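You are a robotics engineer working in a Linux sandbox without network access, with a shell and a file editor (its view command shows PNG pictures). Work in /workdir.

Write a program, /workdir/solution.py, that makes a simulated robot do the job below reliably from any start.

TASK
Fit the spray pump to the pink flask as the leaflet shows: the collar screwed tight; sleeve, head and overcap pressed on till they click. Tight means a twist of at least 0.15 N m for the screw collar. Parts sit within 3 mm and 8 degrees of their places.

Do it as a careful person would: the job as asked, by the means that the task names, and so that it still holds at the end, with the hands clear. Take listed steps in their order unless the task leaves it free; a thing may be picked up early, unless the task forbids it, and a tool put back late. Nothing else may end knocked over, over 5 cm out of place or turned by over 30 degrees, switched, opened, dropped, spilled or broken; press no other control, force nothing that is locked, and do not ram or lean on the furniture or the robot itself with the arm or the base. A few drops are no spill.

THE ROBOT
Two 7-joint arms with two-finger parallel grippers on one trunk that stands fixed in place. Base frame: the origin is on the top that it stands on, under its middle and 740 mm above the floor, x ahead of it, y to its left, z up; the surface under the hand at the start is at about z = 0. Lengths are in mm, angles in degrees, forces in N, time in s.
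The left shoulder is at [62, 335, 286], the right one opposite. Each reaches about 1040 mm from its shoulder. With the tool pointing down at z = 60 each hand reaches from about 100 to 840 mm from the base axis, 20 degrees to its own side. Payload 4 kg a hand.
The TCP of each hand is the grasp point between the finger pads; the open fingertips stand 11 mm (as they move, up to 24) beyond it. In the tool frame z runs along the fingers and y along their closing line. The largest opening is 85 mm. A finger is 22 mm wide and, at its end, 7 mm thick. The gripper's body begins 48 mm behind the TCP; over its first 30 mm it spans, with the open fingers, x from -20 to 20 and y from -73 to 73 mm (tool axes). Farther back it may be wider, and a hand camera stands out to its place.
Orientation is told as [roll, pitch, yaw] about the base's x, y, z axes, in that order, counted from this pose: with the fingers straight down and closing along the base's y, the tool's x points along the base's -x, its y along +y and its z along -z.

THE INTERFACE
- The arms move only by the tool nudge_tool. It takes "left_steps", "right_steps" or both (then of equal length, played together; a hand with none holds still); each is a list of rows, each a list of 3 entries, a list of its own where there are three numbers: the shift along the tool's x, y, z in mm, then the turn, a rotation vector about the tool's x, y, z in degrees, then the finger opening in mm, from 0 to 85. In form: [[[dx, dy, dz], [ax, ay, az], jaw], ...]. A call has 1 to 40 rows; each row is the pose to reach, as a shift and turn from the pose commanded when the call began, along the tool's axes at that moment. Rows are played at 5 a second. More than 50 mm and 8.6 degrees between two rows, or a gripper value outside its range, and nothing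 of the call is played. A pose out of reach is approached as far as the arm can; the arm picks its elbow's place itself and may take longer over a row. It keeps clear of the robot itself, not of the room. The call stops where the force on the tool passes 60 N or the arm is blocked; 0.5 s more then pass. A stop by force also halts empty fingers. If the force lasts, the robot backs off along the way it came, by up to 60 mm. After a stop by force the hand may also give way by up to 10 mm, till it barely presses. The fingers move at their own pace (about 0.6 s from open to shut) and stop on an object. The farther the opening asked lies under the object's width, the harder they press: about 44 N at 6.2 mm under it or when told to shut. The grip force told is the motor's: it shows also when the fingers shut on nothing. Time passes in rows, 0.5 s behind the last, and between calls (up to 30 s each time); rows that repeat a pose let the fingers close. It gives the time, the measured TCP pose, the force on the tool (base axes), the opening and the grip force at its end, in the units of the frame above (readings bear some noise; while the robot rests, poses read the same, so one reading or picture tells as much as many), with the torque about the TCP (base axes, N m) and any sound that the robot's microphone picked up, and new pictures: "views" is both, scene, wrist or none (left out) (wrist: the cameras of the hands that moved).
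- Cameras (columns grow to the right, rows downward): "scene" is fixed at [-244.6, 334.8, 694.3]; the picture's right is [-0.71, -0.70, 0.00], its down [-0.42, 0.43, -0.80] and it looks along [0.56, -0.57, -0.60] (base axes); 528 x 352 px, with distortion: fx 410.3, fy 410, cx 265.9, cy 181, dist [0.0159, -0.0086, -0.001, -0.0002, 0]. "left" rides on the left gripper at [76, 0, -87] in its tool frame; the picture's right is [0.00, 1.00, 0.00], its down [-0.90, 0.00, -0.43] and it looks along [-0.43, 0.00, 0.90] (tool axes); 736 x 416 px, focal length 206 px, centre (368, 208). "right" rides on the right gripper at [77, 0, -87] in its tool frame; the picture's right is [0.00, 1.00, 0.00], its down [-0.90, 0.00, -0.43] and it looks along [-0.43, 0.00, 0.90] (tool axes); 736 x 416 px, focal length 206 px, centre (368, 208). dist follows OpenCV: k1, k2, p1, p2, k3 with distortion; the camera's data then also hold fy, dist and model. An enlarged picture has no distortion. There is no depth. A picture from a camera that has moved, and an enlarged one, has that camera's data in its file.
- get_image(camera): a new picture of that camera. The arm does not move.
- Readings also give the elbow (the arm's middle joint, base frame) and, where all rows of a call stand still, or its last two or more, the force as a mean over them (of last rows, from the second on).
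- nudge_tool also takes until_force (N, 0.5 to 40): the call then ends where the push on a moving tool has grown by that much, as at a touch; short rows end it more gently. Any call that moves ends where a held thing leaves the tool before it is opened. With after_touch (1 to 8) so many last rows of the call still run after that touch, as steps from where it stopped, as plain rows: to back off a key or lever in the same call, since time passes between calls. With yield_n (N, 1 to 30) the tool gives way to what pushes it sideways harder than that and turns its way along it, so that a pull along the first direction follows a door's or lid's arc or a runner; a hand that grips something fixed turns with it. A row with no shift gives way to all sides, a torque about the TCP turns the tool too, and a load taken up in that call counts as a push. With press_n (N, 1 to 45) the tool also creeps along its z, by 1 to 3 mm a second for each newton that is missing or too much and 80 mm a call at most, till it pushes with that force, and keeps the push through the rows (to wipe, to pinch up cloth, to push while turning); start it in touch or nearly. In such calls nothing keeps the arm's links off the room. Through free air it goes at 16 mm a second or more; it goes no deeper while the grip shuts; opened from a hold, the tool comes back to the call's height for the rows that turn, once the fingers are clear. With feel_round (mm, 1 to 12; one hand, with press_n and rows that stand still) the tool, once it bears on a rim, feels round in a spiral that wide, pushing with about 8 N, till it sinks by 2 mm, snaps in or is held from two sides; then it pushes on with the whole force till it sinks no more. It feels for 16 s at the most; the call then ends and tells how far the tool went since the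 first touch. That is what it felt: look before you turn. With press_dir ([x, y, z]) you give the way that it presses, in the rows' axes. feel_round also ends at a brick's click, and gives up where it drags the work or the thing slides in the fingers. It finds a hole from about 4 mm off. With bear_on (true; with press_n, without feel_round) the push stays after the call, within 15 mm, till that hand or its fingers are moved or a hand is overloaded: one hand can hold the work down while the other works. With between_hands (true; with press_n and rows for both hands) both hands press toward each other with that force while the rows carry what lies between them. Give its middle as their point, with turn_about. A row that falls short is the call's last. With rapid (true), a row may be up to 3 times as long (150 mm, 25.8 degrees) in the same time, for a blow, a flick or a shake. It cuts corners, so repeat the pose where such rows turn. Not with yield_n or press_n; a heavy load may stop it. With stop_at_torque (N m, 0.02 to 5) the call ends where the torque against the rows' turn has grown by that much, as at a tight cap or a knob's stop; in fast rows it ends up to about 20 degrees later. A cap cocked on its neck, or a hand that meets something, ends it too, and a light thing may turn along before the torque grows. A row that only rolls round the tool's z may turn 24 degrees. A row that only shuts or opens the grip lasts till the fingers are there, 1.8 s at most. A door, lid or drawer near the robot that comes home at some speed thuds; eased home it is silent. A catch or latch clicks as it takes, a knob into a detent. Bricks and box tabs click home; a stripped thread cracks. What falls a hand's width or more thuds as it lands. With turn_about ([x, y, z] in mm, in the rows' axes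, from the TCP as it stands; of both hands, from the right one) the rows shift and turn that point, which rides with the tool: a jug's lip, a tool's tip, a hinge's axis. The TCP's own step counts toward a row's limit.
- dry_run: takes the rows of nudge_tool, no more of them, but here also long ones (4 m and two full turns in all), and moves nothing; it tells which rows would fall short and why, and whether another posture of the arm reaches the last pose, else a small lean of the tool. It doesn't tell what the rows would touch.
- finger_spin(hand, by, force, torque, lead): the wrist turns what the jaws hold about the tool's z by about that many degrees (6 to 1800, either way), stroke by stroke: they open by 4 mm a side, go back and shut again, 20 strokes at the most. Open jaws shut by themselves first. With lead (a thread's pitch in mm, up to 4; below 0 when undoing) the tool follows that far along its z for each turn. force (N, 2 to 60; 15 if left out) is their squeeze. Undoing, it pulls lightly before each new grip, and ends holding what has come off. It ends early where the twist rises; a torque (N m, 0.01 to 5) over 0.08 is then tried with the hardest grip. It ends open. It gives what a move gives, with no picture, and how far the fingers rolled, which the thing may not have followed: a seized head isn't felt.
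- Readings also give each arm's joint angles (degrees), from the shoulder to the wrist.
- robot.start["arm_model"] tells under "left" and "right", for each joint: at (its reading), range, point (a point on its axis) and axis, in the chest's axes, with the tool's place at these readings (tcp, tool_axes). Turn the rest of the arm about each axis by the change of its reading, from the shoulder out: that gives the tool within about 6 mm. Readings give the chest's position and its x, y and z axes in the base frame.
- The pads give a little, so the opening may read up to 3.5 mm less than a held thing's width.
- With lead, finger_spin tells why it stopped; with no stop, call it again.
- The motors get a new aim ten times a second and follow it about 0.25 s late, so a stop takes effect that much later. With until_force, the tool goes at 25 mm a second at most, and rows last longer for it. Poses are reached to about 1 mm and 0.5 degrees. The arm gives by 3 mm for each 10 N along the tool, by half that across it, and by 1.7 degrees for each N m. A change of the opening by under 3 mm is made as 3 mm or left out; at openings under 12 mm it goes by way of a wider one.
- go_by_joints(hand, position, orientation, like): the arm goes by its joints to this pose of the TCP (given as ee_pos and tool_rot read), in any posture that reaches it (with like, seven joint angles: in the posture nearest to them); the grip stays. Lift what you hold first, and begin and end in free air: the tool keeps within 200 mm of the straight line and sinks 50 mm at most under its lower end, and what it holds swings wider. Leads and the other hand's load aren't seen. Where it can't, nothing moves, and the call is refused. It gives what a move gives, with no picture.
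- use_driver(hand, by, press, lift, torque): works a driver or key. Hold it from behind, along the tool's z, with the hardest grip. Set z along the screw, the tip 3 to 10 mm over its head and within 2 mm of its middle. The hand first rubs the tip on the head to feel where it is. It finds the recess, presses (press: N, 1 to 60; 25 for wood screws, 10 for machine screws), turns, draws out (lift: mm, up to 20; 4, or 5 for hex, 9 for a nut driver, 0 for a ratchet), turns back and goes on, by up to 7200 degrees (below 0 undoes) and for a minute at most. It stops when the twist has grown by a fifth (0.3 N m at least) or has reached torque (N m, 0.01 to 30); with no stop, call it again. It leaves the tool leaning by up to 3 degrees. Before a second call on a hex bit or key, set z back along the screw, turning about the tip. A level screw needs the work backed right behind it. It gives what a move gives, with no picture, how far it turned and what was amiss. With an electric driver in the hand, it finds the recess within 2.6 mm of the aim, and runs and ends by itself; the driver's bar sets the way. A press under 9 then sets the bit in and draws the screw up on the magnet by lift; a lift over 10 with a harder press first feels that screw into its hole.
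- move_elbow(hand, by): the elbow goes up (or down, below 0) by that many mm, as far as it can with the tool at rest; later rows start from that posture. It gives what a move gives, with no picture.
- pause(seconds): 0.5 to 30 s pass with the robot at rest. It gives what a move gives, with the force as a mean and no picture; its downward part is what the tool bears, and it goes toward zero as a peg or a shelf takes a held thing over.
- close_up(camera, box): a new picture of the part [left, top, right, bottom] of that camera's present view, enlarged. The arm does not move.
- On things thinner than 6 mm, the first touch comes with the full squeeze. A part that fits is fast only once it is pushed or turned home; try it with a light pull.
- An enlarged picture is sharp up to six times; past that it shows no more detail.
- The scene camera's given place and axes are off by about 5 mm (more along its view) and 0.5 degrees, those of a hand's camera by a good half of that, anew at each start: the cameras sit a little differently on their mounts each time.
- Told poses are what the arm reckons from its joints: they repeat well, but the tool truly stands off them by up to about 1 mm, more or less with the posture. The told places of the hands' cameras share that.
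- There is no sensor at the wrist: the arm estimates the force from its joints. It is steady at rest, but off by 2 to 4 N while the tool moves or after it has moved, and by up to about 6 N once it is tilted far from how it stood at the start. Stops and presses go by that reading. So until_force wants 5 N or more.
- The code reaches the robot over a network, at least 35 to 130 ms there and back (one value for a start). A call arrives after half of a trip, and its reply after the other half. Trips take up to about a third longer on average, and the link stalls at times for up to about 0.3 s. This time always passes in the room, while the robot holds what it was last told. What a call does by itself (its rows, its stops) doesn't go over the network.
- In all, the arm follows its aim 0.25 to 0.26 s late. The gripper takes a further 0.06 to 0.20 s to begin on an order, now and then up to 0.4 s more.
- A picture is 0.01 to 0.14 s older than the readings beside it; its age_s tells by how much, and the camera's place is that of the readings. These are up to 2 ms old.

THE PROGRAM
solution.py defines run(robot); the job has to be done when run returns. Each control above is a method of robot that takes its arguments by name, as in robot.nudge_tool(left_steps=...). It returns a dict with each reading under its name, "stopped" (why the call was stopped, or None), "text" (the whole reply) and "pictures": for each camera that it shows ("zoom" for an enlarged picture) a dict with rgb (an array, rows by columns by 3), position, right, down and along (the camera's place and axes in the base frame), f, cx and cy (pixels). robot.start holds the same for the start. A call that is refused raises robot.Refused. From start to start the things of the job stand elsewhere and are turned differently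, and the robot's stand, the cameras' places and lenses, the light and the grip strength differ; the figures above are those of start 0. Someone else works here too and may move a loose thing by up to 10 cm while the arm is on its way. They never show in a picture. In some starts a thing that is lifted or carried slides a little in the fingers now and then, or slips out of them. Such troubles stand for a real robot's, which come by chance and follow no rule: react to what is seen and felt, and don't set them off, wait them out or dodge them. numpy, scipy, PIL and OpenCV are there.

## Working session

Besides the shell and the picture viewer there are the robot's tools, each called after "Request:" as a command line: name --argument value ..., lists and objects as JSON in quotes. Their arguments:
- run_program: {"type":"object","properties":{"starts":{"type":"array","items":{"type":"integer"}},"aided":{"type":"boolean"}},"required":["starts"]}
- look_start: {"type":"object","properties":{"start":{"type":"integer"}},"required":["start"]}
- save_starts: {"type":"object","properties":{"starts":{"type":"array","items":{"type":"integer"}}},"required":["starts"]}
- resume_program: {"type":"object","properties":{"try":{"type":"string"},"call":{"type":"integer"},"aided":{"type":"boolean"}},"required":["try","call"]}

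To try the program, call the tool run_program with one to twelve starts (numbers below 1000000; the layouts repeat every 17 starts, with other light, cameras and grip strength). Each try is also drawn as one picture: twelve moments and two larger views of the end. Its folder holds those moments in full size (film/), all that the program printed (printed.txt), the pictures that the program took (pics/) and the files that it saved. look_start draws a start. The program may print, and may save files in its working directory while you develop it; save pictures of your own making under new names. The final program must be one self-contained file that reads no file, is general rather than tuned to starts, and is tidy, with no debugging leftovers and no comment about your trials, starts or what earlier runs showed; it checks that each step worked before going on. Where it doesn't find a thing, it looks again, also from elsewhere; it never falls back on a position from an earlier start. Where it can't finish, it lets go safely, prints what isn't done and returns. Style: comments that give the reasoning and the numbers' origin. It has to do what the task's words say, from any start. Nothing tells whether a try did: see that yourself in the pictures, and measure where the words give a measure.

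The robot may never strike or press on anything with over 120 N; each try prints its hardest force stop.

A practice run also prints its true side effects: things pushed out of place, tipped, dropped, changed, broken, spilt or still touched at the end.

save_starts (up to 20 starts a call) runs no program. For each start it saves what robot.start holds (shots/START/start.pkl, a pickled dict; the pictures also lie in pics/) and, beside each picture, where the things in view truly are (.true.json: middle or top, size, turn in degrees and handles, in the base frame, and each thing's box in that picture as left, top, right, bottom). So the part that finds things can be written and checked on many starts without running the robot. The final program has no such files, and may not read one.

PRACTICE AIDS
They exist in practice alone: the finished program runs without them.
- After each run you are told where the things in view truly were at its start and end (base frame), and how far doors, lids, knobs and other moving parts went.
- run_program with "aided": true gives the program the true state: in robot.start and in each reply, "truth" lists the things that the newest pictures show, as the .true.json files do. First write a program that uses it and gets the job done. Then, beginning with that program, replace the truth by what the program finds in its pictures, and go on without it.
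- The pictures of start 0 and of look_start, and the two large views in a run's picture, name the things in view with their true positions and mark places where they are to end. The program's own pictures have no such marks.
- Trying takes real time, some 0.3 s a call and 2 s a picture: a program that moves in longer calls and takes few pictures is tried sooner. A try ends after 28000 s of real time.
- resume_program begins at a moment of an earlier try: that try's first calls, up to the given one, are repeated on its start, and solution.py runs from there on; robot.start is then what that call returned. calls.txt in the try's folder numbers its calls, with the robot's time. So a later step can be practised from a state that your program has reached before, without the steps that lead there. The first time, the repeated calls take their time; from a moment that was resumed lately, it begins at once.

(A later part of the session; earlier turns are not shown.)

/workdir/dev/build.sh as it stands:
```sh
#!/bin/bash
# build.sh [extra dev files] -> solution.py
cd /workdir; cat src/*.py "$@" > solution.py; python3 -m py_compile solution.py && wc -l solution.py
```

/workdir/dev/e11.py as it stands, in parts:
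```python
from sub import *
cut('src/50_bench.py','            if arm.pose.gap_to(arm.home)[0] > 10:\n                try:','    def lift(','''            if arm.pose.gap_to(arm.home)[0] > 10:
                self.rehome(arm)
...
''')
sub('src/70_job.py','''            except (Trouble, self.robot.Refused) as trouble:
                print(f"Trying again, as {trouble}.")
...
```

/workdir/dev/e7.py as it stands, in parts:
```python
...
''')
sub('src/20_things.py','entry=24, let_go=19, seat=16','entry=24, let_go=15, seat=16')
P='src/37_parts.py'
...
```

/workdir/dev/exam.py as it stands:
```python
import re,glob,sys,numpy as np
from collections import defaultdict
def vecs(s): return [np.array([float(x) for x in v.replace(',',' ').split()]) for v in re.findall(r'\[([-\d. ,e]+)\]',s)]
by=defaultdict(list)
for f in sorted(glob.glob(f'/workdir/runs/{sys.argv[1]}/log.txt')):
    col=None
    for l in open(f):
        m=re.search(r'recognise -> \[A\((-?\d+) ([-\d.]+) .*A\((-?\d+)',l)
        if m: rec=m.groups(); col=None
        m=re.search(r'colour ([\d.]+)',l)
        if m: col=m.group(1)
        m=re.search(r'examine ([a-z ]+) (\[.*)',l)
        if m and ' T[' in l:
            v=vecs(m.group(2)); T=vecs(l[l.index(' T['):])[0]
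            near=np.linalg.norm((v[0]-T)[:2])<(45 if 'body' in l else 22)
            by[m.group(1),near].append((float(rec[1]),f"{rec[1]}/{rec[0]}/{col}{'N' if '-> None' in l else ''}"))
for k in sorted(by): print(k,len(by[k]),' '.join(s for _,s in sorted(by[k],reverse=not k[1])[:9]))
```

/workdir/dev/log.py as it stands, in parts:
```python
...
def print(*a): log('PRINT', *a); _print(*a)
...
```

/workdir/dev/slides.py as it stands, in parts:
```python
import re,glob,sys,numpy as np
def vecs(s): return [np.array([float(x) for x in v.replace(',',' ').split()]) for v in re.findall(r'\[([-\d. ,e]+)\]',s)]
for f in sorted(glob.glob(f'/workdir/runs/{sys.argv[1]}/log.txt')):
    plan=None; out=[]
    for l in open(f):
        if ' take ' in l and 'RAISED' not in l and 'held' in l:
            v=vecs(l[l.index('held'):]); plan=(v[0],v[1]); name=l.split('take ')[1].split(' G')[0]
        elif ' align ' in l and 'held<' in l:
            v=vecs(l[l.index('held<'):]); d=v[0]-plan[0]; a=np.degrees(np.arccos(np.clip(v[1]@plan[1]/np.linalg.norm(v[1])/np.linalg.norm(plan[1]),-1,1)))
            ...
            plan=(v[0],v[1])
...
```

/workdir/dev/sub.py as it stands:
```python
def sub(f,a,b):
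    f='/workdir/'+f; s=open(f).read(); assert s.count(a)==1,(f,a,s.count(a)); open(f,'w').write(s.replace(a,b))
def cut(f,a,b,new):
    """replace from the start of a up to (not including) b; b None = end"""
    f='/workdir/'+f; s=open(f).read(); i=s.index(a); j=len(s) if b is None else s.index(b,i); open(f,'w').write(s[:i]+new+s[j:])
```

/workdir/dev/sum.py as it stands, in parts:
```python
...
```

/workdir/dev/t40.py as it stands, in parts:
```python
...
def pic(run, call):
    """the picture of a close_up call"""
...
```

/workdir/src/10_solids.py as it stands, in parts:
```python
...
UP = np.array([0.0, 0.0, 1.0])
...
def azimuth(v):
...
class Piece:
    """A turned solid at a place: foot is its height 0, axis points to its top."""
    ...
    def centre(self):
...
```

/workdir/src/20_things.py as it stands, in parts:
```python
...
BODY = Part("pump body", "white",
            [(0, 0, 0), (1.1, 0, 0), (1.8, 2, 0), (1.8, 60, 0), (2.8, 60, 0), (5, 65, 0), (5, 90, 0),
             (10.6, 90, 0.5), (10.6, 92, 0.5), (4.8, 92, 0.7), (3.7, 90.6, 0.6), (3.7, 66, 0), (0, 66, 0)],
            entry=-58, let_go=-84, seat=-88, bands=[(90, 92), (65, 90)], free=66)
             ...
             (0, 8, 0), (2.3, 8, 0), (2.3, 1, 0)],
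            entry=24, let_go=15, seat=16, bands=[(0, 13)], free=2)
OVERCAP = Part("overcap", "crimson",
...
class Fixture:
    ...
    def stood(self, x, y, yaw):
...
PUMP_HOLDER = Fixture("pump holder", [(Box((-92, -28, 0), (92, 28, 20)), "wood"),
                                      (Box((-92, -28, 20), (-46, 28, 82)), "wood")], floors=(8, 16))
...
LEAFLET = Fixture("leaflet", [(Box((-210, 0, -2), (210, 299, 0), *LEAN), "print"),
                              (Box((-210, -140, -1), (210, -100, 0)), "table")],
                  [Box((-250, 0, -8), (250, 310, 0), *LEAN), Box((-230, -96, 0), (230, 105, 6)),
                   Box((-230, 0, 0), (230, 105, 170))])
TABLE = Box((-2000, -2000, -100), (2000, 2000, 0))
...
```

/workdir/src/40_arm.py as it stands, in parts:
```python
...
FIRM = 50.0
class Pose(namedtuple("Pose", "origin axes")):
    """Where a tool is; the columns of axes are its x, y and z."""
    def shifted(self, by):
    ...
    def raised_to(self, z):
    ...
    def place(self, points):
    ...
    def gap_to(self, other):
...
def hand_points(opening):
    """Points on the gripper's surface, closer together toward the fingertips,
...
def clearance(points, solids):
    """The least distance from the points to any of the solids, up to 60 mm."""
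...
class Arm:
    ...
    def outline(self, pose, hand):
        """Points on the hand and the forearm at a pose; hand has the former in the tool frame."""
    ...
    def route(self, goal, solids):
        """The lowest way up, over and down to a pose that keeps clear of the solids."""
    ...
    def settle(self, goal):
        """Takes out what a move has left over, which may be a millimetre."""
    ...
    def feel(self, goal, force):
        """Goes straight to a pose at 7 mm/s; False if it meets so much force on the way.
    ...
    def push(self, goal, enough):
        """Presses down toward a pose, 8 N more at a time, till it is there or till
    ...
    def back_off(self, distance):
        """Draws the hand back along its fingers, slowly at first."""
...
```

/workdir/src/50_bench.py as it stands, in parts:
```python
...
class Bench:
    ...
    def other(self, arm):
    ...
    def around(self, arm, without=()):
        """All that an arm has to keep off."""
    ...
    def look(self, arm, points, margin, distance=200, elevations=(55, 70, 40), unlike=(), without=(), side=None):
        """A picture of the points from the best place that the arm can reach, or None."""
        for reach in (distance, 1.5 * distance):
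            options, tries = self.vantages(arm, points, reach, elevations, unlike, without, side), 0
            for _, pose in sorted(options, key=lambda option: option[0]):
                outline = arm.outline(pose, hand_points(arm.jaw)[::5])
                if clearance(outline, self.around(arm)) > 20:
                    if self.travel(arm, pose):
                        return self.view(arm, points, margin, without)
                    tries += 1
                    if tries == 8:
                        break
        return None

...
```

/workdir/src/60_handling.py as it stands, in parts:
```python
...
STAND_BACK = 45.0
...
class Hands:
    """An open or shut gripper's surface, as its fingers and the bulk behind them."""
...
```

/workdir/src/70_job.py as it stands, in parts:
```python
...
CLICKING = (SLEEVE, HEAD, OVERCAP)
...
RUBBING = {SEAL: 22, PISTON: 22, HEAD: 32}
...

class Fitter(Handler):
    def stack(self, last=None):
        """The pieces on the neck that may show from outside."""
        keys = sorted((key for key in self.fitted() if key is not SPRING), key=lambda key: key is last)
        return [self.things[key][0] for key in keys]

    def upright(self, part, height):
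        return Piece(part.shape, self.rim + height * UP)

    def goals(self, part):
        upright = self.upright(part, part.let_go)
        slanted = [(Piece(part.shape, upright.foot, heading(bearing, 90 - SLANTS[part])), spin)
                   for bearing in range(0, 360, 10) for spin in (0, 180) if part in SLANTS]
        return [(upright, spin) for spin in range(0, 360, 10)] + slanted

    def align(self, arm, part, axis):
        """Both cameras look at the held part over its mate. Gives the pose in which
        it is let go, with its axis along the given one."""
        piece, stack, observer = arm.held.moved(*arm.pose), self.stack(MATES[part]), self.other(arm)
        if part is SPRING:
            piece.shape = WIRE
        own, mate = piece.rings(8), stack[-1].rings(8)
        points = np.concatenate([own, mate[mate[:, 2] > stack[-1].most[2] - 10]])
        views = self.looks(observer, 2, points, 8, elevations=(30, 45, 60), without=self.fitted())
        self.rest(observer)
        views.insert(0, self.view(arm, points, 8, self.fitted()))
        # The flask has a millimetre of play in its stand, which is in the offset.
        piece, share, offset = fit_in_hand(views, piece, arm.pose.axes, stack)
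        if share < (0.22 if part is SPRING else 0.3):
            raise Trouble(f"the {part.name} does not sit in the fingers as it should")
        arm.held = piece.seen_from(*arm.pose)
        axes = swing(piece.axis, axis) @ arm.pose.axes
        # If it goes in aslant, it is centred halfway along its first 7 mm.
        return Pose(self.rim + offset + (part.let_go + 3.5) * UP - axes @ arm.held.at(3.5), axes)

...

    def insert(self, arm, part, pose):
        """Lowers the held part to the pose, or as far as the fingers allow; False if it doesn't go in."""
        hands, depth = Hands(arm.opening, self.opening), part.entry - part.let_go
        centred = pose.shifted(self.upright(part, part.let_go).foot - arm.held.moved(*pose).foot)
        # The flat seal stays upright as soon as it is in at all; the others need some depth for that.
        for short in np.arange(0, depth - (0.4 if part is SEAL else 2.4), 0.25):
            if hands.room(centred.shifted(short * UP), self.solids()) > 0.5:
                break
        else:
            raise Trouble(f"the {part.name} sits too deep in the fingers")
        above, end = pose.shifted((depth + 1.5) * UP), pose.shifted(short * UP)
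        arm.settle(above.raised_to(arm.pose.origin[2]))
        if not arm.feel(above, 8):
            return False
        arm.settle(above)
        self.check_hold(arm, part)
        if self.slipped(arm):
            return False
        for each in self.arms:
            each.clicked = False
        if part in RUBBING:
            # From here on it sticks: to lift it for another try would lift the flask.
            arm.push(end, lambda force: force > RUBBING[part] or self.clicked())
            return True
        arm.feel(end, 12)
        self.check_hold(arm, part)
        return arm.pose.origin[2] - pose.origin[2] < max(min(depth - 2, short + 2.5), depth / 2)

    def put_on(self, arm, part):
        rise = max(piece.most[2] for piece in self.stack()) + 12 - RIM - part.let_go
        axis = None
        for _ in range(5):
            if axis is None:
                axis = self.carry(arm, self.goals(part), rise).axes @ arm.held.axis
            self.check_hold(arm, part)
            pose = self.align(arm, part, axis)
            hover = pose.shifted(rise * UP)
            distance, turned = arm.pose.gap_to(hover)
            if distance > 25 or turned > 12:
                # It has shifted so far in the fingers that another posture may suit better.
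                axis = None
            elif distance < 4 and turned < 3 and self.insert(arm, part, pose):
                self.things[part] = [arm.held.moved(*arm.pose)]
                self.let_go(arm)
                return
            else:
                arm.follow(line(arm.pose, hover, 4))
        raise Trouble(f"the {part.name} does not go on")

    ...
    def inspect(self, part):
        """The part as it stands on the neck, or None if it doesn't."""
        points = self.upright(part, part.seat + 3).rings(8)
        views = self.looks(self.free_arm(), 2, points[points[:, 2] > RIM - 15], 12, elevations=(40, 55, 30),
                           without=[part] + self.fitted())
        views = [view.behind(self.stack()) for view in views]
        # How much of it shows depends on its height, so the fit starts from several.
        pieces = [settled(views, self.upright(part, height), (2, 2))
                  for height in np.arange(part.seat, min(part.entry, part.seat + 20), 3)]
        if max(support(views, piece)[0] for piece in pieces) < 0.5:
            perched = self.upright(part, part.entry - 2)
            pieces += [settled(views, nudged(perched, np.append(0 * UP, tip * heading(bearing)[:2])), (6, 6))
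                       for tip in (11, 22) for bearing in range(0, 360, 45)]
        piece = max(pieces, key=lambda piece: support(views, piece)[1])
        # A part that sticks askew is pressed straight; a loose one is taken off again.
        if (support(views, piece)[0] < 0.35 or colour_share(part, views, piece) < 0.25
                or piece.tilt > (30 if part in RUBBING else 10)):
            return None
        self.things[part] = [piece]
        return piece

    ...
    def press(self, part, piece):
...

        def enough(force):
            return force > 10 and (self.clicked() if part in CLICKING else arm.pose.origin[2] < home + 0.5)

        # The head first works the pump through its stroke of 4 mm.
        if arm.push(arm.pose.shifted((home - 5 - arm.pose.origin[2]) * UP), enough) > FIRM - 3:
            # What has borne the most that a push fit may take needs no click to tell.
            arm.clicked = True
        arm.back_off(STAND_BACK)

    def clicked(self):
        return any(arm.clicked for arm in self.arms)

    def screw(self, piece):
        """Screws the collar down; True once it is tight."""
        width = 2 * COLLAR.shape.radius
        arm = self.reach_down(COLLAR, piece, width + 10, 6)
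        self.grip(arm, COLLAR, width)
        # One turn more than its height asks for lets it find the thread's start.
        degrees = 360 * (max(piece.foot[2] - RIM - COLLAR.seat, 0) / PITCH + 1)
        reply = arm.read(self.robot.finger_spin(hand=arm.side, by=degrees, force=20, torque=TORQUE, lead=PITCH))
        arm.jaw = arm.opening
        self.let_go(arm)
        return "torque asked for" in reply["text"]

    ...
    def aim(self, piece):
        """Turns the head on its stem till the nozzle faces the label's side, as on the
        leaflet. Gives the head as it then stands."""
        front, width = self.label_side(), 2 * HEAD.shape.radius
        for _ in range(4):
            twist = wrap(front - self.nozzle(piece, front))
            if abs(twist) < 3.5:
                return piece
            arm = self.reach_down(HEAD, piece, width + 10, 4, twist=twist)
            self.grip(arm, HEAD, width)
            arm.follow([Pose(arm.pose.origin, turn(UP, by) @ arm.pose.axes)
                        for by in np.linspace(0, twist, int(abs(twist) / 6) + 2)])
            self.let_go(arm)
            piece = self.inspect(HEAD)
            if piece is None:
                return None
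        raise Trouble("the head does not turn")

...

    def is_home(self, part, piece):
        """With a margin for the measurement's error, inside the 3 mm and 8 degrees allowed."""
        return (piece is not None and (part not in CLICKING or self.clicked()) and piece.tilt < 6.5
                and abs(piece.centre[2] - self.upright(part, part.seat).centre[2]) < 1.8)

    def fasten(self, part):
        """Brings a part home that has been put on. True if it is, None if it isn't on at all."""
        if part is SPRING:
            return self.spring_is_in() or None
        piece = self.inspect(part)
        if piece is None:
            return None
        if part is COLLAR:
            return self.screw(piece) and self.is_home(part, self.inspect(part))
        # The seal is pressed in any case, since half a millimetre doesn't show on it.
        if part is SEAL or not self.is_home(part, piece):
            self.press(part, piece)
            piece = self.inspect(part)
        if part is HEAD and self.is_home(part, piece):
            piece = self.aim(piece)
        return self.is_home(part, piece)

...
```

View /workdir/pics/m.png

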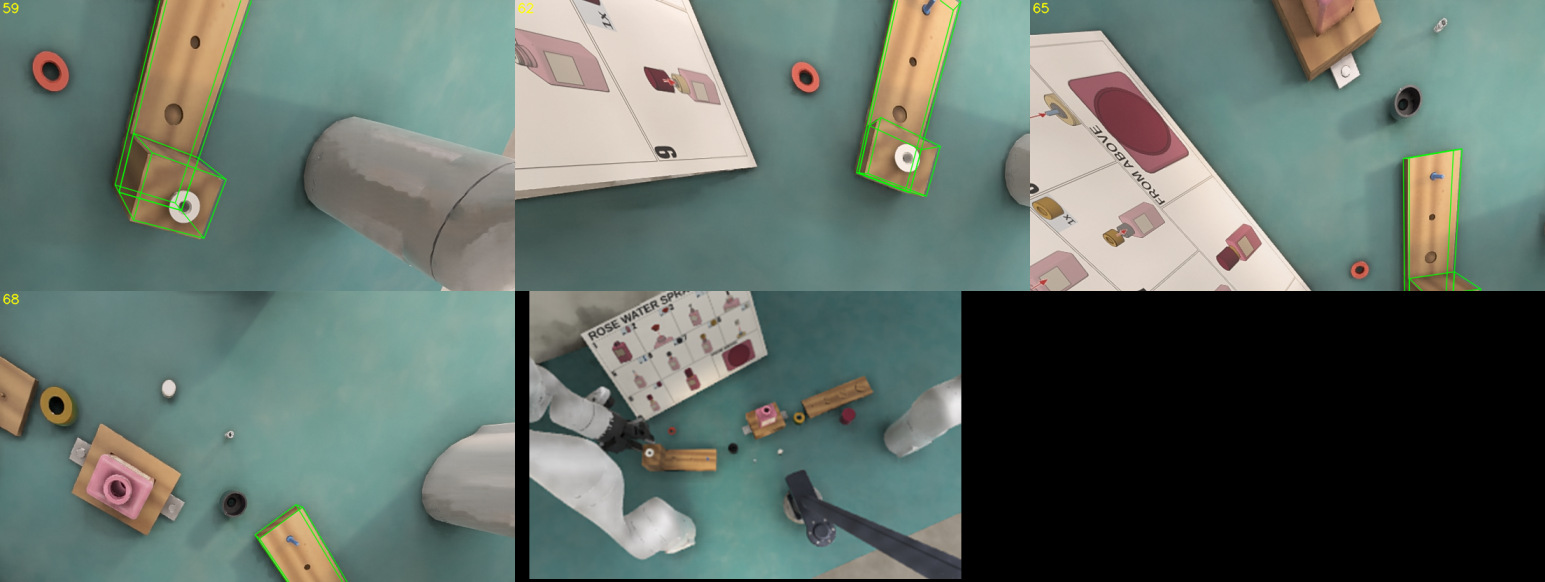

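```bash
cd /workdir/dev; cat > t47.py <<'EOF'
from t40 import *
r='028_start35'
H=PUMP_HOLDER.stood(236,257,-111)+[Piece(BODY.shape,[261,320,8])]
M=np.array([[0,1,0],[-.9,0,-.43],[-.43,0,.9]]).T; M=M/np.linalg.norm(M,axis=0)
P={}
for c in (87,90,94):
    v=pic(r,c); ax=v.axes@M.T; P[c]=pose=Pose(v.eye-ax@[76,0,-87],ax)
    print(c,pose.origin,pose.tilt,azimuth(ax[:,0]),[round(clearance(pose.place(hand_points(j)),H),1) for j in (85,60,32)])
a=Arm.__new__(Arm); a.shoulder=np.array([60,330,286.]); a.held=None
for (s,e,j) in ((87,90,85),(90,94,32)):
    a.pose=P[s]; a.jaw=j
    w=a.route(P[e],[TABLE]+H+LEAFLET.stood(505.42,117.47,278.07)); print([(int(p.origin[2]),round(clearance(p.place(hand_points(j)),H))) for p in w])
EOF
python3 t47.py
```

```text
87 [287.12 255.29 117.99] 24.974407188901914 -87.37655486154978 [np.float64(37.1), np.float64(28.5), np.float64(23.3)]
90 [294.07 324.91 106.4 ] 25.201421378165296 -2.5624823459727324 [np.float64(21.4), np.float64(7.2), np.float64(-3.2)]
94 [338.33 244.43  72.45] 15.013569776545495 -35.92394189917532 [60.0, 60.0, 60.0]
[(117, 37), (117, 36), (117, 36), (117, 38), (117, 32), (117, 27), (117, 22), (117, 20), (117, 18), (117, 17), (117, 16), (117, 18), (117, 21), (117, 25), (106, 21)]
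[(126, 11), (146, 24), (146, 27), (146, 31), (146, 39), (146, 51), (146, 60), (146, 60), (121, 60), (97, 60), (72, 60)]
```

```bash
cd /workdir/dev && cat > e12.py <<'EOF'
from sub import *
sub('src/50_bench.py','''        for reach in (distance, 1.5 * distance):
            options, tries''','''        # The fingers may open or shut there, for what comes next.
        hand = np.concatenate([hand_points(opening)[::5] for opening in (0, 45, 85)])
        for reach in (distance, 1.5 * distance):
            options, tries''')
sub('src/50_bench.py','''                outline = arm.outline(pose, hand_points(arm.jaw)[::5])
                if clearance(outline, self.around(arm)) > 20:''','''                if clearance(arm.outline(pose, hand), self.around(arm)) > 18:''')
sub('src/20_things.py','entry=24, let_go=15, seat=16,','entry=24, let_go=15, seat=16.7,')
sub('src/70_job.py','''class Fitter(Handler):
''','''class Fitter(Handler):
    def __init__(self, robot):
        super().__init__(robot)
        # Whether the fingertips have felt the present part sit fast.
        self.felt = False

    def seated(self):
        return self.felt or any(arm.clicked for arm in self.arms)

''')
sub('src/70_job.py','''        points = np.concatenate([own, mate[mate[:, 2] > stack[-1].most[2] - 10]])
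''','''        points = np.concatenate([own, mate])
        points = points[points[:, 2] > stack[-1].most[2] - 10]
''')
sub('src/70_job.py','''        for each in self.arms:
            each.clicked = False
''','''        self.felt = arm.clicked = self.other(arm).clicked = False
''')
sub('src/70_job.py','force > RUBBING[part] or self.clicked())','force > RUBBING[part] or self.seated())')
sub('src/70_job.py','''        return arm.pose.origin[2] - pose.origin[2] < max(min(depth - 2, short + 2.5), depth / 2)
''','''        # Once it is well in, it finds the rest of the way better out of the fingers.
        return arm.pose.origin[2] - pose.origin[2] < max(min(depth - 2, short + 2.5), depth - min(depth / 2, 6))
''')
sub('src/70_job.py','''            elif distance < 4 and turned < 3 and self.insert(arm, part, pose):
''','''            elif distance < 4 and turned < 3 and self.insert(arm, part, pose, axis):
''')
sub('src/70_job.py','''    def insert(self, arm, part, pose):
        """Lowers the held part to the pose, or as far as the fingers allow; False if it doesn't go in."""
        hands, depth = Hands(arm.opening, self.opening), part.entry - part.let_go
''','''    def sink(self, arm, pose):
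        """Comes straight down to a pose; False if something is in the way."""
        arm.settle(pose.raised_to(arm.pose.origin[2]))
        if not arm.feel(pose, 8):
            return False
        arm.settle(pose)
        return True

    def insert(self, arm, part, pose, axis):
        """Lowers the held part to the pose, or as far as the fingers allow; False if it doesn't go in."""
        hands, depth = Hands(arm.opening, self.opening), part.entry - part.let_go
        if part is BODY:
            # From a tube's length away the cameras are good to 1.5 mm. That does for the
            # tube; the barrel has 0.3 mm of play, and is aimed anew once it is near.
            if not self.sink(arm, pose.shifted((depth + 8) * UP)):
                return False
            pose = self.align(arm, part, axis)
''')
sub('src/70_job.py','''        above, end = pose.shifted((depth + 1.5) * UP), pose.shifted(short * UP)
        arm.settle(above.raised_to(arm.pose.origin[2]))
        if not arm.feel(above, 8):
            return False
        arm.settle(above)
''','''        end = pose.shifted(short * UP)
        if not self.sink(arm, pose.shifted((depth + 1.5) * UP)):
            return False
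''')
sub('src/70_job.py','np.arange(part.seat, min(part.entry, part.seat + 20), 3)','np.arange(part.seat, part.entry, 3)')
cut('src/70_job.py','''        def enough(force):''','''    def screw(''','''        def enough(force):
            return force > 10 and (arm.clicked if part in CLICKING else arm.pose.origin[2] < home + 0.5)

        # The head first works the pump through its stroke of 4 mm.
        force = arm.push(arm.pose.shifted((home - 5 - arm.pose.origin[2]) * UP), enough)
        # What has borne the most that a push fit may take needs no click to tell.
        self.felt = force > (FIRM - 3 if part in CLICKING else 10)
        arm.back_off(STAND_BACK)

''')
sub('src/70_job.py','force > 10 and (arm.clicked if part','force > 10 and (self.seated() if part')
sub('src/70_job.py','self.felt = force > (FIRM','self.felt |= force > (FIRM')
sub('src/70_job.py','abs(twist) < 3.5','abs(twist) < 2.5')
cut('src/70_job.py','''    def is_home(''','''    def fasten(''','''    def is_home(self, part, piece):
        """Inside the 3 mm and 8 degrees allowed. The cameras may be a millimetre off, which
        needs no margin where the part has been heard or felt to go home."""
        return (piece is not None and (part not in CLICKING or self.seated()) and piece.tilt < 6
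                and abs(piece.centre[2] - self.upright(part, part.seat).centre[2]) < 1.8 + self.seated())

''')
EOF
python3 e12.py; grep -n "clicked\|felt\|seated" ../src/*.py; cd ..; dev/build.sh dev/log.py
grep -n "take pump body" runs/028_start3[67]/log.txt | cut -c1-60; grep -n "install seal" runs/028_start3[67]/log.txt
```

```text
../src/40_arm.py:111:        self.clicked = False
../src/40_arm.py:131:        self.clicked |= any(sound in str(reply.get("heard")) for sound in ("snap", "click"))
../src/70_job.py:25:        # Whether the fingertips have felt the present part sit fast.
../src/70_job.py:26:        self.felt = False
../src/70_job.py:28:    def seated(self):
../src/70_job.py:29:        return self.felt or any(arm.clicked for arm in self.arms)
../src/70_job.py:106:        self.felt = arm.clicked = self.other(arm).clicked = False
../src/70_job.py:109:            arm.push(end, lambda force: force > RUBBING[part] or self.seated())
../src/70_job.py:199:            return force > 10 and (self.seated() if part in CLICKING else arm.pose.origin[2] < home + 0.5)
../src/70_job.py:204:        self.felt |= force > (FIRM - 3 if part in CLICKING else 10)
../src/70_job.py:267:            # The hand has felt it go in, and there is no better evidence to be had.
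../src/70_job.py:277:        needs no margin where the part has been heard or felt to go home."""
../src/70_job.py:278:        return (piece is not None and (part not in CLICKING or self.seated()) and piece.tilt < 6
../src/70_job.py:279:                and abs(piece.centre[2] - self.upright(part, part.seat).centre[2]) < 1.8 + self.seated())
2356 solution.py
runs/028_start36/log.txt:45:  245 [177] take pump body G(lef
runs/028_start36/log.txt:84:  469 [309] take pump body G(lef
runs/028_start36/log.txt:91:  514 [337] take pump body G(rig
runs/028_start37/log.txt:45:  261 [185] take pump body G(lef
runs/028_start37/log.txt:80:  518 [340] take pump body G(rig
runs/028_start37/log.txt:87:  566 [369] take pump body G(rig
runs/028_start36/log.txt:40:  211 [157] install seal -> None   cpu4
runs/028_start37/log.txt:40:  221 [161] install seal -> None   cpu4
```

```bash
cd /workdir/dev && python3 - <<'EOF'
from sub import *
sub('src/70_job.py','''            pose = self.align(arm, part, axis)
        centred''','''            pose, rough = self.align(arm, part, axis), pose
            if max(pose.gap_to(rough)) > 5:
                return False
        centred''')
EOF
cd ..; dev/build.sh dev/log.py
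```

```text
2358 solution.py
```

Request:
run_program --starts '[36,37,42,44,45,46,47,51,52,56,57,58]'

```text
start 36: the program ran to its end; ended at 1001 s after 668 calls; force stops 0; side effects: none; picture: runs/029_start36/film.png
truly, at the start (base frame, mm): neck seal middle [417.0, 214.0, 5.0], turned -134.0 degrees; pump body middle [302.0, 272.0, 54.0], turned -96.0 degrees; pump piston middle [287.0, 134.0, 30.0], turned -96.0 degrees; screw collar middle [262.0, 76.0, 13.0], turned -25.0 degrees; collar sleeve middle [408.0, -181.0, 11.0], turned -24.0 degrees; spray head middle [193.0, -285.0, 19.0], turned -90.0 degrees; spray overcap middle [226.0, -154.0, 18.0], turned 170.0 degrees; pump holder middle [295.0, 204.0, 41.0], turned -96.0 degrees; square spray flask middle [350.0, -50.0, 58.0], turned -90.0 degrees; leaflet middle [617.0, -107.0, 133.0], turned -104.0 degrees; closure holder middle [213.0, -282.0, 9.0], turned -87.0 degrees
truly, at the end (base frame, mm): neck seal middle [350.0, -50.0, 105.0], turned -165.0 degrees; pump body middle [350.0, -49.0, 66.0], turned -135.0 degrees; screw collar middle [350.0, -50.0, 107.0], turned 119.0 degrees; collar sleeve middle [350.0, -50.0, 106.0], turned -6.0 degrees; spray head middle [350.0, -49.0, 132.0], turned -91.0 degrees; spray overcap middle [350.0, -50.0, 124.0], turned 9.0 degrees; pump holder middle [295.0, 203.0, 41.0], turned -96.0 degrees; leaflet middle [617.0, -107.0, 133.0], turned -104.0 degrees

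start 37: the program ran to its end; ended at 1028 s after 678 calls; force stops 0; side effects: none; picture: runs/029_start37/film.png
truly, at the start (base frame, mm): neck seal middle [276.0, 174.0, 5.0], turned -76.0 degrees; pump body middle [360.0, 375.0, 54.0], turned -107.0 degrees; pump piston middle [319.0, 242.0, 30.0], turned -107.0 degrees; screw collar middle [247.0, -146.0, 13.0], turned 54.0 degrees; collar sleeve middle [424.0, -194.0, 11.0], turned -171.0 degrees; spray head middle [430.0, -14.0, 7.0], turned 78.0 degrees; spray overcap middle [276.0, -14.0, 21.0], turned 139.0 degrees; pump holder middle [339.0, 309.0, 41.0], turned -107.0 degrees; closure holder middle [340.0, -170.0, 9.0], turned -90.0 degrees; square spray flask middle [350.0, 50.0, 58.0], turned -90.0 degrees; leaflet middle [580.0, 71.0, 133.0], turned -98.0 degrees
truly, at the end (base frame, mm): neck seal middle [350.0, 50.0, 105.0], turned -90.0 degrees; pump body middle [350.0, 51.0, 66.0], turned -148.0 degrees; screw collar middle [350.0, 50.0, 107.0], turned -109.0 degrees; collar sleeve middle [350.0, 50.0, 106.0], turned -119.0 degrees; spray head middle [350.0, 51.0, 132.0], turned -92.0 degrees; spray overcap middle [350.0, 50.0, 124.0], turned 128.0 degrees; pump holder middle [339.0, 309.0, 41.0], turned -107.0 degrees; leaflet middle [580.0, 71.0, 133.0], turned -98.0 degrees; closure holder middle [340.0, -170.0, 9.0], turned -90.0 degrees

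start 42: the program ran to its end; ended at 1219 s after 822 calls; force stops 0; side effects: none; picture: runs/029_start42/film.png
truly, at the start (base frame, mm): neck seal middle [350.0, 291.0, 5.0], turned -102.0 degrees; pump body middle [271.0, 376.0, 54.0], turned -84.0 degrees; pump spring middle [205.0, 312.0, 9.0], turned -83.0 degrees; pump piston middle [285.0, 238.0, 30.0], turned -84.0 degrees; screw collar middle [221.0, -308.0, 13.0], turned -126.0 degrees; collar sleeve middle [368.0, 14.0, 11.0], turned 71.0 degrees; spray head middle [246.0, -196.0, 7.0], turned -146.0 degrees; spray overcap middle [218.0, -71.0, 21.0], turned -63.0 degrees; square spray flask middle [300.0, 50.0, 58.0], turned -90.0 degrees; pump holder middle [278.0, 308.0, 41.0], turned -84.0 degrees; leaflet middle [591.0, 29.0, 133.0], turned -96.0 degrees; closure holder middle [290.0, -170.0, 9.0], turned -90.0 degrees
truly, at the end (base frame, mm): neck seal middle [300.0, 50.0, 105.0], turned -146.0 degrees; pump body middle [300.0, 51.0, 66.0], turned -152.0 degrees; screw collar middle [300.0, 50.0, 107.0], turned 102.0 degrees; collar sleeve middle [300.0, 50.0, 106.0], turned 105.0 degrees; spray head middle [300.0, 51.0, 131.0], turned -90.0 degrees; spray overcap middle [300.0, 50.0, 124.0], turned -47.0 degrees; pump holder middle [278.0, 309.0, 41.0], turned -84.0 degrees

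start 44: the program ran to its end; ended at 1163 s after 769 calls; force stops 0; side effects: none; picture: runs/029_start44/film.png
truly, at the start (base frame, mm): neck seal middle [320.0, 74.0, 5.0], turned 131.0 degrees; pump body middle [317.0, 301.0, 54.0], turned -90.0 degrees; pump spring middle [287.0, -141.0, 9.0], turned 36.0 degrees; pump piston middle [318.0, 162.0, 30.0], turned -90.0 degrees; screw collar middle [322.0, -66.0, 13.0], turned -99.0 degrees; collar sleeve middle [418.0, 17.0, 11.0], turned -93.0 degrees; spray head middle [325.0, -259.0, 7.0], turned -173.0 degrees; spray overcap middle [345.0, -388.0, 21.0], turned -139.0 degrees; square spray flask middle [350.0, 0.0, 58.0], turned -90.0 degrees; closure holder middle [363.0, -217.0, 9.0], turned -93.0 degrees; pump holder middle [317.0, 232.0, 41.0], turned -90.0 degrees; leaflet middle [624.0, -72.0, 133.0], turned -87.0 degrees
truly, at the end (base frame, mm): neck seal middle [350.0, 0.0, 105.0], turned 68.0 degrees; pump body middle [350.0, 0.0, 66.0], turned -149.0 degrees; screw collar middle [350.0, 0.0, 107.0], turned 74.0 degrees; collar sleeve middle [350.0, 0.0, 106.0], turned -126.0 degrees; spray head middle [349.0, 0.0, 131.0], turned -89.0 degrees; spray overcap middle [350.0, 0.0, 124.0], turned -50.0 degrees; pump holder middle [317.0, 233.0, 41.0], turned -90.0 degrees; closure holder middle [363.0, -217.0, 9.0], turned -93.0 degrees
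Trying again, as the right hand did not get where it should (the held thing left the tool).

start 45: the program ran to its end; ended at 1064 s after 689 calls; force stops 0; side effects: none; picture: runs/029_start45/film.png
truly, at the start (base frame, mm): neck seal middle [337.0, 322.0, 5.0], turned 33.0 degrees; pump body middle [218.0, 333.0, 54.0], turned -111.0 degrees; pump spring middle [387.0, 58.0, 9.0], turned 91.0 degrees; pump piston middle [169.0, 204.0, 30.0], turned -111.0 degrees; screw collar middle [233.0, 81.0, 13.0], turned 3.0 degrees; collar sleeve middle [202.0, -193.0, 11.0], turned -81.0 degrees; spray head middle [327.0, -9.0, 6.0], turned -90.0 degrees; spray overcap middle [381.0, -181.0, 21.0], turned 74.0 degrees; square spray flask middle [300.0, 50.0, 58.0], turned -90.0 degrees; leaflet middle [559.0, 26.0, 133.0], turned -98.0 degrees; pump holder middle [194.0, 269.0, 41.0], turned -111.0 degrees; closure holder middle [250.0, -195.0, 9.0], turned -115.0 degrees
truly, at the end (base frame, mm): neck seal middle [300.0, 49.0, 105.0], turned -16.0 degrees; pump spring middle [301.0, 50.0, 95.0], turned 90.0 degrees; screw collar middle [300.0, 50.0, 107.0], turned -151.0 degrees; collar sleeve middle [300.0, 50.0, 106.0], turned -106.0 degrees; spray overcap middle [300.0, 50.0, 124.0], turned 109.0 degrees

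start 46: the program ran to its end; ended at 1030 s after 682 calls; force stops 0; side effects: none; picture: runs/029_start46/film.png
truly, at the start (base frame, mm): neck seal middle [423.0, 7.0, 5.0], turned -148.0 degrees; pump body middle [394.0, 350.0, 54.0], turned -127.0 degrees; screw collar middle [337.0, -254.0, 14.0], turned 105.0 degrees; collar sleeve middle [416.0, 56.0, 11.0], turned -68.0 degrees; spray head middle [252.0, -264.0, 7.0], turned 161.0 degrees; spray overcap middle [356.0, -54.0, 18.0], turned -6.0 degrees; leaflet middle [615.0, 20.0, 133.0], turned -83.0 degrees; square spray flask middle [350.0, 50.0, 58.0], turned -90.0 degrees; closure holder middle [367.0, -184.0, 9.0], turned -70.0 degrees; pump holder middle [352.0, 296.0, 41.0], turned -127.0 degrees
truly, at the end (base frame, mm): neck seal middle [350.0, 50.0, 105.0], turned -141.0 degrees; pump body middle [350.0, 50.0, 66.0], turned 178.0 degrees; screw collar middle [350.0, 50.0, 107.0], turned 155.0 degrees; collar sleeve middle [350.0, 50.0, 106.0], turned -74.0 degrees; spray head middle [350.0, 50.0, 131.0], turned -87.0 degrees; spray overcap middle [350.0, 50.0, 124.0], turned -91.0 degrees; pump holder middle [352.0, 297.0, 41.0], turned -127.0 degrees; closure holder middle [367.0, -184.0, 9.0], turned -70.0 degrees

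start 47: the program ran to its end; ended at 1013 s after 673 calls; force stops 0; side effects: none; picture: runs/029_start47/film.png
truly, at the start (base frame, mm): neck seal middle [375.0, 268.0, 5.0], turned 45.0 degrees; pump body middle [232.0, 328.0, 54.0], turned -91.0 degrees; pump spring middle [192.0, 95.0, 9.0], turned 156.0 degrees; pump piston middle [230.0, 189.0, 30.0], turned -91.0 degrees; screw collar middle [193.0, -175.0, 13.0], turned 24.0 degrees; collar sleeve middle [353.0, 61.0, 11.0], turned -102.0 degrees; spray head middle [362.0, 133.0, 7.0], turned -85.0 degrees; spray overcap middle [315.0, -336.0, 21.0], turned 155.0 degrees; leaflet middle [514.0, -77.0, 133.0], turned -96.0 degrees; square spray flask middle [300.0, 50.0, 58.0], turned -90.0 degrees; closure holder middle [290.0, -170.0, 9.0], turned -90.0 degrees; pump holder middle [231.0, 259.0, 41.0], turned -91.0 degrees
truly, at the end (base frame, mm): neck seal middle [300.0, 50.0, 105.0], turned 7.0 degrees; collar sleeve middle [300.0, 50.0, 106.0], turned 127.0 degrees; spray head middle [300.0, 50.0, 132.0], turned -90.0 degrees; spray overcap middle [300.0, 50.0, 124.0], turned -139.0 degrees; leaflet middle [514.0, -77.0, 133.0], turned -96.0 degrees; pump holder middle [231.0, 259.0, 41.0], turned -91.0 degrees

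start 51: the program ran to its end; ended at 1051 s after 713 calls; force stops 0; side effects: none; picture: runs/029_start51/film.png
truly, at the start (base frame, mm): neck seal middle [237.0, 129.0, 5.0], turned 41.0 degrees; pump body middle [302.0, 201.0, 54.0], turned -82.0 degrees; pump spring middle [330.0, -210.0, 9.0], turned -87.0 degrees; pump piston middle [320.0, 64.0, 30.0], turned -82.0 degrees; screw collar middle [236.0, -340.0, 13.0], turned -33.0 degrees; collar sleeve middle [236.0, -462.0, 11.0], turned -110.0 degrees; spray head middle [201.0, 32.0, 7.0], turned -144.0 degrees; spray overcap middle [382.0, -177.0, 21.0], turned 67.0 degrees; leaflet middle [569.0, -53.0, 133.0], turned -88.0 degrees; closure holder middle [290.0, -320.0, 9.0], turned -90.0 degrees; square spray flask middle [300.0, -100.0, 58.0], turned -90.0 degrees; pump holder middle [311.0, 134.0, 41.0], turned -82.0 degrees
truly, at the end (base frame, mm): pump spring middle [300.0, -99.0, 95.0], turned -97.0 degrees; pump piston middle [300.0, -99.0, 118.0], turned -31.0 degrees; collar sleeve middle [300.0, -100.0, 106.0], turned -40.0 degrees; spray overcap middle [300.0, -100.0, 124.0], turned 83.0 degrees; closure holder middle [290.0, -320.0, 9.0], turned -90.0 degrees; pump holder middle [311.0, 134.0, 41.0], turned -82.0 degrees; leaflet middle [569.0, -53.0, 133.0], turned -88.0 degrees

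start 52: the program ran to its end; ended at 1198 s after 775 calls; force stops 0; side effects: none; picture: runs/029_start52/film.png
truly, at the start (base frame, mm): neck seal middle [326.0, 252.0, 5.0], turned 110.0 degrees; pump body middle [261.0, 320.0, 54.0], turned -111.0 degrees; pump spring middle [157.0, 71.0, 9.0], turned 103.0 degrees; pump piston middle [210.0, 192.0, 30.0], turned -111.0 degrees; screw collar middle [211.0, 112.0, 13.0], turned -135.0 degrees; collar sleeve middle [222.0, -91.0, 11.0], turned 104.0 degrees; spray head middle [154.0, -4.0, 7.0], turned 14.0 degrees; spray overcap middle [173.0, -216.0, 21.0], turned 50.0 degrees; leaflet middle [508.0, 131.0, 133.0], turned -82.0 degrees; square spray flask middle [250.0, 0.0, 58.0], turned -90.0 degrees; pump holder middle [236.0, 257.0, 41.0], turned -111.0 degrees; closure holder middle [240.0, -220.0, 9.0], turned -90.0 degrees
truly, at the end (base frame, mm): neck seal middle [250.0, -1.0, 105.0], turned 86.0 degrees; pump body middle [250.0, 0.0, 66.0], turned -163.0 degrees; collar sleeve middle [250.0, 0.0, 106.0], turned 107.0 degrees; spray overcap middle [250.0, 0.0, 124.0], turned 50.0 degrees; leaflet middle [508.0, 131.0, 133.0], turned -82.0 degrees; pump holder middle [236.0, 256.0, 41.0], turned -111.0 degrees
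Trying again, as there is no way to carry the part.

start 56: the program ran to its end; ended at 1085 s after 712 calls; force stops 0; side effects: none; picture: runs/029_start56/film.png
truly, at the start (base frame, mm): neck seal middle [228.0, -76.0, 5.0], turned -111.0 degrees; pump body middle [205.0, 169.0, 54.0], turned -117.0 degrees; pump spring middle [359.0, 146.0, 9.0], turned -109.0 degrees; screw collar middle [388.0, -306.0, 17.0], turned -46.0 degrees; collar sleeve middle [218.0, -354.0, 11.0], turned 125.0 degrees; spray head middle [262.0, -399.0, 7.0], turned -40.0 degrees; spray overcap middle [235.0, -163.0, 21.0], turned -77.0 degrees; leaflet middle [547.0, -122.0, 133.0], turned -87.0 degrees; closure holder middle [342.0, -289.0, 9.0], turned -89.0 degrees; square spray flask middle [300.0, -50.0, 58.0], turned -90.0 degrees
truly, at the end (base frame, mm): neck seal middle [300.0, -51.0, 105.0], turned -136.0 degrees; screw collar middle [300.0, -50.0, 107.0], turned -62.0 degrees; collar sleeve middle [300.0, -50.0, 106.0], turned 176.0 degrees; spray head middle [300.0, -50.0, 132.0], turned -90.0 degrees; spray overcap middle [300.0, -50.0, 124.0], turned -65.0 degrees; leaflet middle [547.0, -122.0, 133.0], turned -87.0 degrees; closure holder middle [342.0, -289.0, 9.0], turned -89.0 degrees

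start 57: the program ran to its end; ended at 1032 s after 669 calls; force stops 0; side effects: none; picture: runs/029_start57/film.png
truly, at the start (base frame, mm): neck seal middle [217.0, -10.0, 5.0], turned -89.0 degrees; pump body middle [116.0, 53.0, 54.0], turned -77.0 degrees; pump spring middle [194.0, 120.0, 9.0], turned -30.0 degrees; pump piston middle [146.0, -82.0, 30.0], turned -77.0 degrees; screw collar middle [188.0, -206.0, 13.0], turned 122.0 degrees; collar sleeve middle [163.0, -273.0, 11.0], turned 159.0 degrees; spray head middle [328.0, 13.0, 7.0], turned 14.0 degrees; spray overcap middle [323.0, -350.0, 21.0], turned -151.0 degrees; leaflet middle [490.0, -6.0, 133.0], turned -85.0 degrees; closure holder middle [240.0, -320.0, 9.0], turned -90.0 degrees; square spray flask middle [250.0, -100.0, 58.0], turned -90.0 degrees; pump holder middle [131.0, -14.0, 41.0], turned -77.0 degrees
truly, at the end (base frame, mm): collar sleeve middle [250.0, -100.0, 106.0], turned 179.0 degrees; spray head middle [250.0, -100.0, 132.0], turned -85.0 degrees; spray overcap middle [250.0, -100.0, 124.0], turned -96.0 degrees

start 58: the program ran to its end; ended at 1151 s after 775 calls; force stops 0; side effects: none; picture: runs/029_start58/film.png
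truly, at the start (base frame, mm): neck seal middle [577.0, 37.0, 5.0], turned 99.0 degrees; pump body middle [875.0, -22.0, 54.0], turned -174.0 degrees; pump piston middle [738.0, -37.0, 30.0], turned -174.0 degrees; screw collar middle [715.0, 51.0, 13.0], turned -129.0 degrees; collar sleeve middle [524.0, -108.0, 11.0], turned -102.0 degrees; spray head middle [526.0, -12.0, 7.0], turned -124.0 degrees; spray overcap middle [291.0, -110.0, 21.0], turned -158.0 degrees; closure holder middle [380.0, -40.0, 9.0], turned -180.0 degrees; square spray flask middle [600.0, -50.0, 58.0], turned 180.0 degrees; leaflet middle [587.0, -255.0, 133.0], turned 176.0 degrees
truly, at the end (base frame, mm): neck seal middle [601.0, -50.0, 105.0], turned 94.0 degrees; pump body middle [600.0, -50.0, 66.0], turned -104.0 degrees; screw collar middle [600.0, -50.0, 107.0], turned 41.0 degrees; collar sleeve middle [600.0, -50.0, 106.0], turned -77.0 degrees; spray head middle [600.0, -50.0, 131.0], turned 180.0 degrees; spray overcap middle [600.0, -50.0, 124.0], turned -163.0 degrees; leaflet middle [587.0, -255.0, 133.0], turned 176.0 degrees
Trying again, as the left hand did not get where it should (the held thing left the tool).
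```

```bash
cd /workdir && ls && wc -l src/* solution.py && python3 dev/sum.py '029_*' 2>&1 | head -150
```

```text
__pycache__
dev
layouts.txt
pics
runs
shots
solution.py
src
start0
    21 src/00_head.py
   274 src/10_solids.py
    98 src/20_things.py
   229 src/30_sight.py
   153 src/35_finding.py
   179 src/37_parts.py
   326 src/40_arm.py
    64 src/45_holds.py
   136 src/50_bench.py
   154 src/55_scout.py
   270 src/60_handling.py
   339 src/70_job.py
  2358 solution.py
  4601 total
/workdir/dev/sum.py:7: SyntaxWarning: invalid escape sequence '\w'
  print(f.split('/')[-2][4:], 'snap',n('heard:[^|\n]*snap'),'thud',n('thud'),'crack',n('crack'),'tq',n('torque asked'),'align',n('] align'),'press',n('] press'),'survey',n('] survey'),'slip',n('slipped \w+ -> True'),
start36 snap 3 thud 0 crack 0 tq 1 align 9 press 3 survey 1 slip 0 noz [43, -2] bore [0.5] co(94.55, 1) sl(94.54, 1) he(124.9, 3) ov(103.59, 0) cpu ['83'] 
start37 snap 3 thud 0 crack 0 tq 1 align 10 press 3 survey 1 slip 0 noz [-74, -2] bore [0.51] co(94.95, 0) sl(94.18, 1) he(124.98, 3) ov(103.64, 1) cpu ['83'] 
start42 snap 3 thud 0 crack 0 tq 1 align 9 press 4 survey 3 slip 0 noz [-114, 1] bore [0.54] co(94.72, 0) sl(94.48, 1) he(123.73, 3) ov(103.68, 0) cpu ['86'] 
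start44 snap 3 thud 1 crack 0 tq 1 align 10 press 4 survey 2 slip 0 noz [-27, 1] bore [0.55] co(94.57, 1) sl(94.46, 0) he(123.45, 5) ov(103.66, 0) cpu ['103'] 
start45 snap 3 thud 0 crack 0 tq 1 align 9 press 3 survey 1 slip 0 noz [-45, -1] bore [0.58] co(94.52, 0) sl(94.94, 1) he(125.93, 2) ov(103.58, 0) cpu ['83'] 
start46 snap 3 thud 0 crack 0 tq 1 align 9 press 4 survey 1 slip 0 noz [-71, 1] bore [0.49] co(94.7, 0) sl(94.81, 0) he(124.11, 1) ov(103.95, 0) cpu ['59'] 
start47 snap 3 thud 0 crack 0 tq 1 align 9 press 3 survey 1 slip 0 noz [10, 0] bore [0.51] co(94.23, 1) sl(94.69, 0) he(124.84, 3) ov(103.51, 1) cpu ['84'] 
start51 snap 3 thud 0 crack 0 tq 1 align 9 press 4 survey 1 slip 0 noz [-74, 3, 1] bore [0.51] co(95.32, 1) sl(94.61, 1) he(124.17, 4) ov(103.98, 1) cpu ['57'] 
start52 snap 3 thud 0 crack 0 tq 1 align 9 press 3 survey 1 slip 0 noz [113, -3, 0] bore [0.52] co(95.03, 0) sl(95.06, 1) he(124.95, 1) ov(103.78, 0) cpu ['69'] 
start56 snap 3 thud 0 crack 0 tq 1 align 10 press 4 survey 1 slip 0 noz [120, 0] bore [0.51] co(94.91, 0) sl(94.83, 0) he(125.27, 4) ov(103.79, 0) cpu ['65'] 
start57 snap 3 thud 0 crack 0 tq 1 align 9 press 3 survey 1 slip 0 noz [82, 0] bore [0.51] co(94.44, 1) sl(94.63, 1) he(124.63, 1) ov(103.76, 1) cpu ['51'] 
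start58 snap 3 thud 0 crack 0 tq 1 align 10 press 4 survey 1 slip 0 noz [-41, 3, 0] bore [0.54] co(94.76, 0) sl(94.53, 1) he(123.34, 1) ov(103.17, 0) cpu ['64'] 
```

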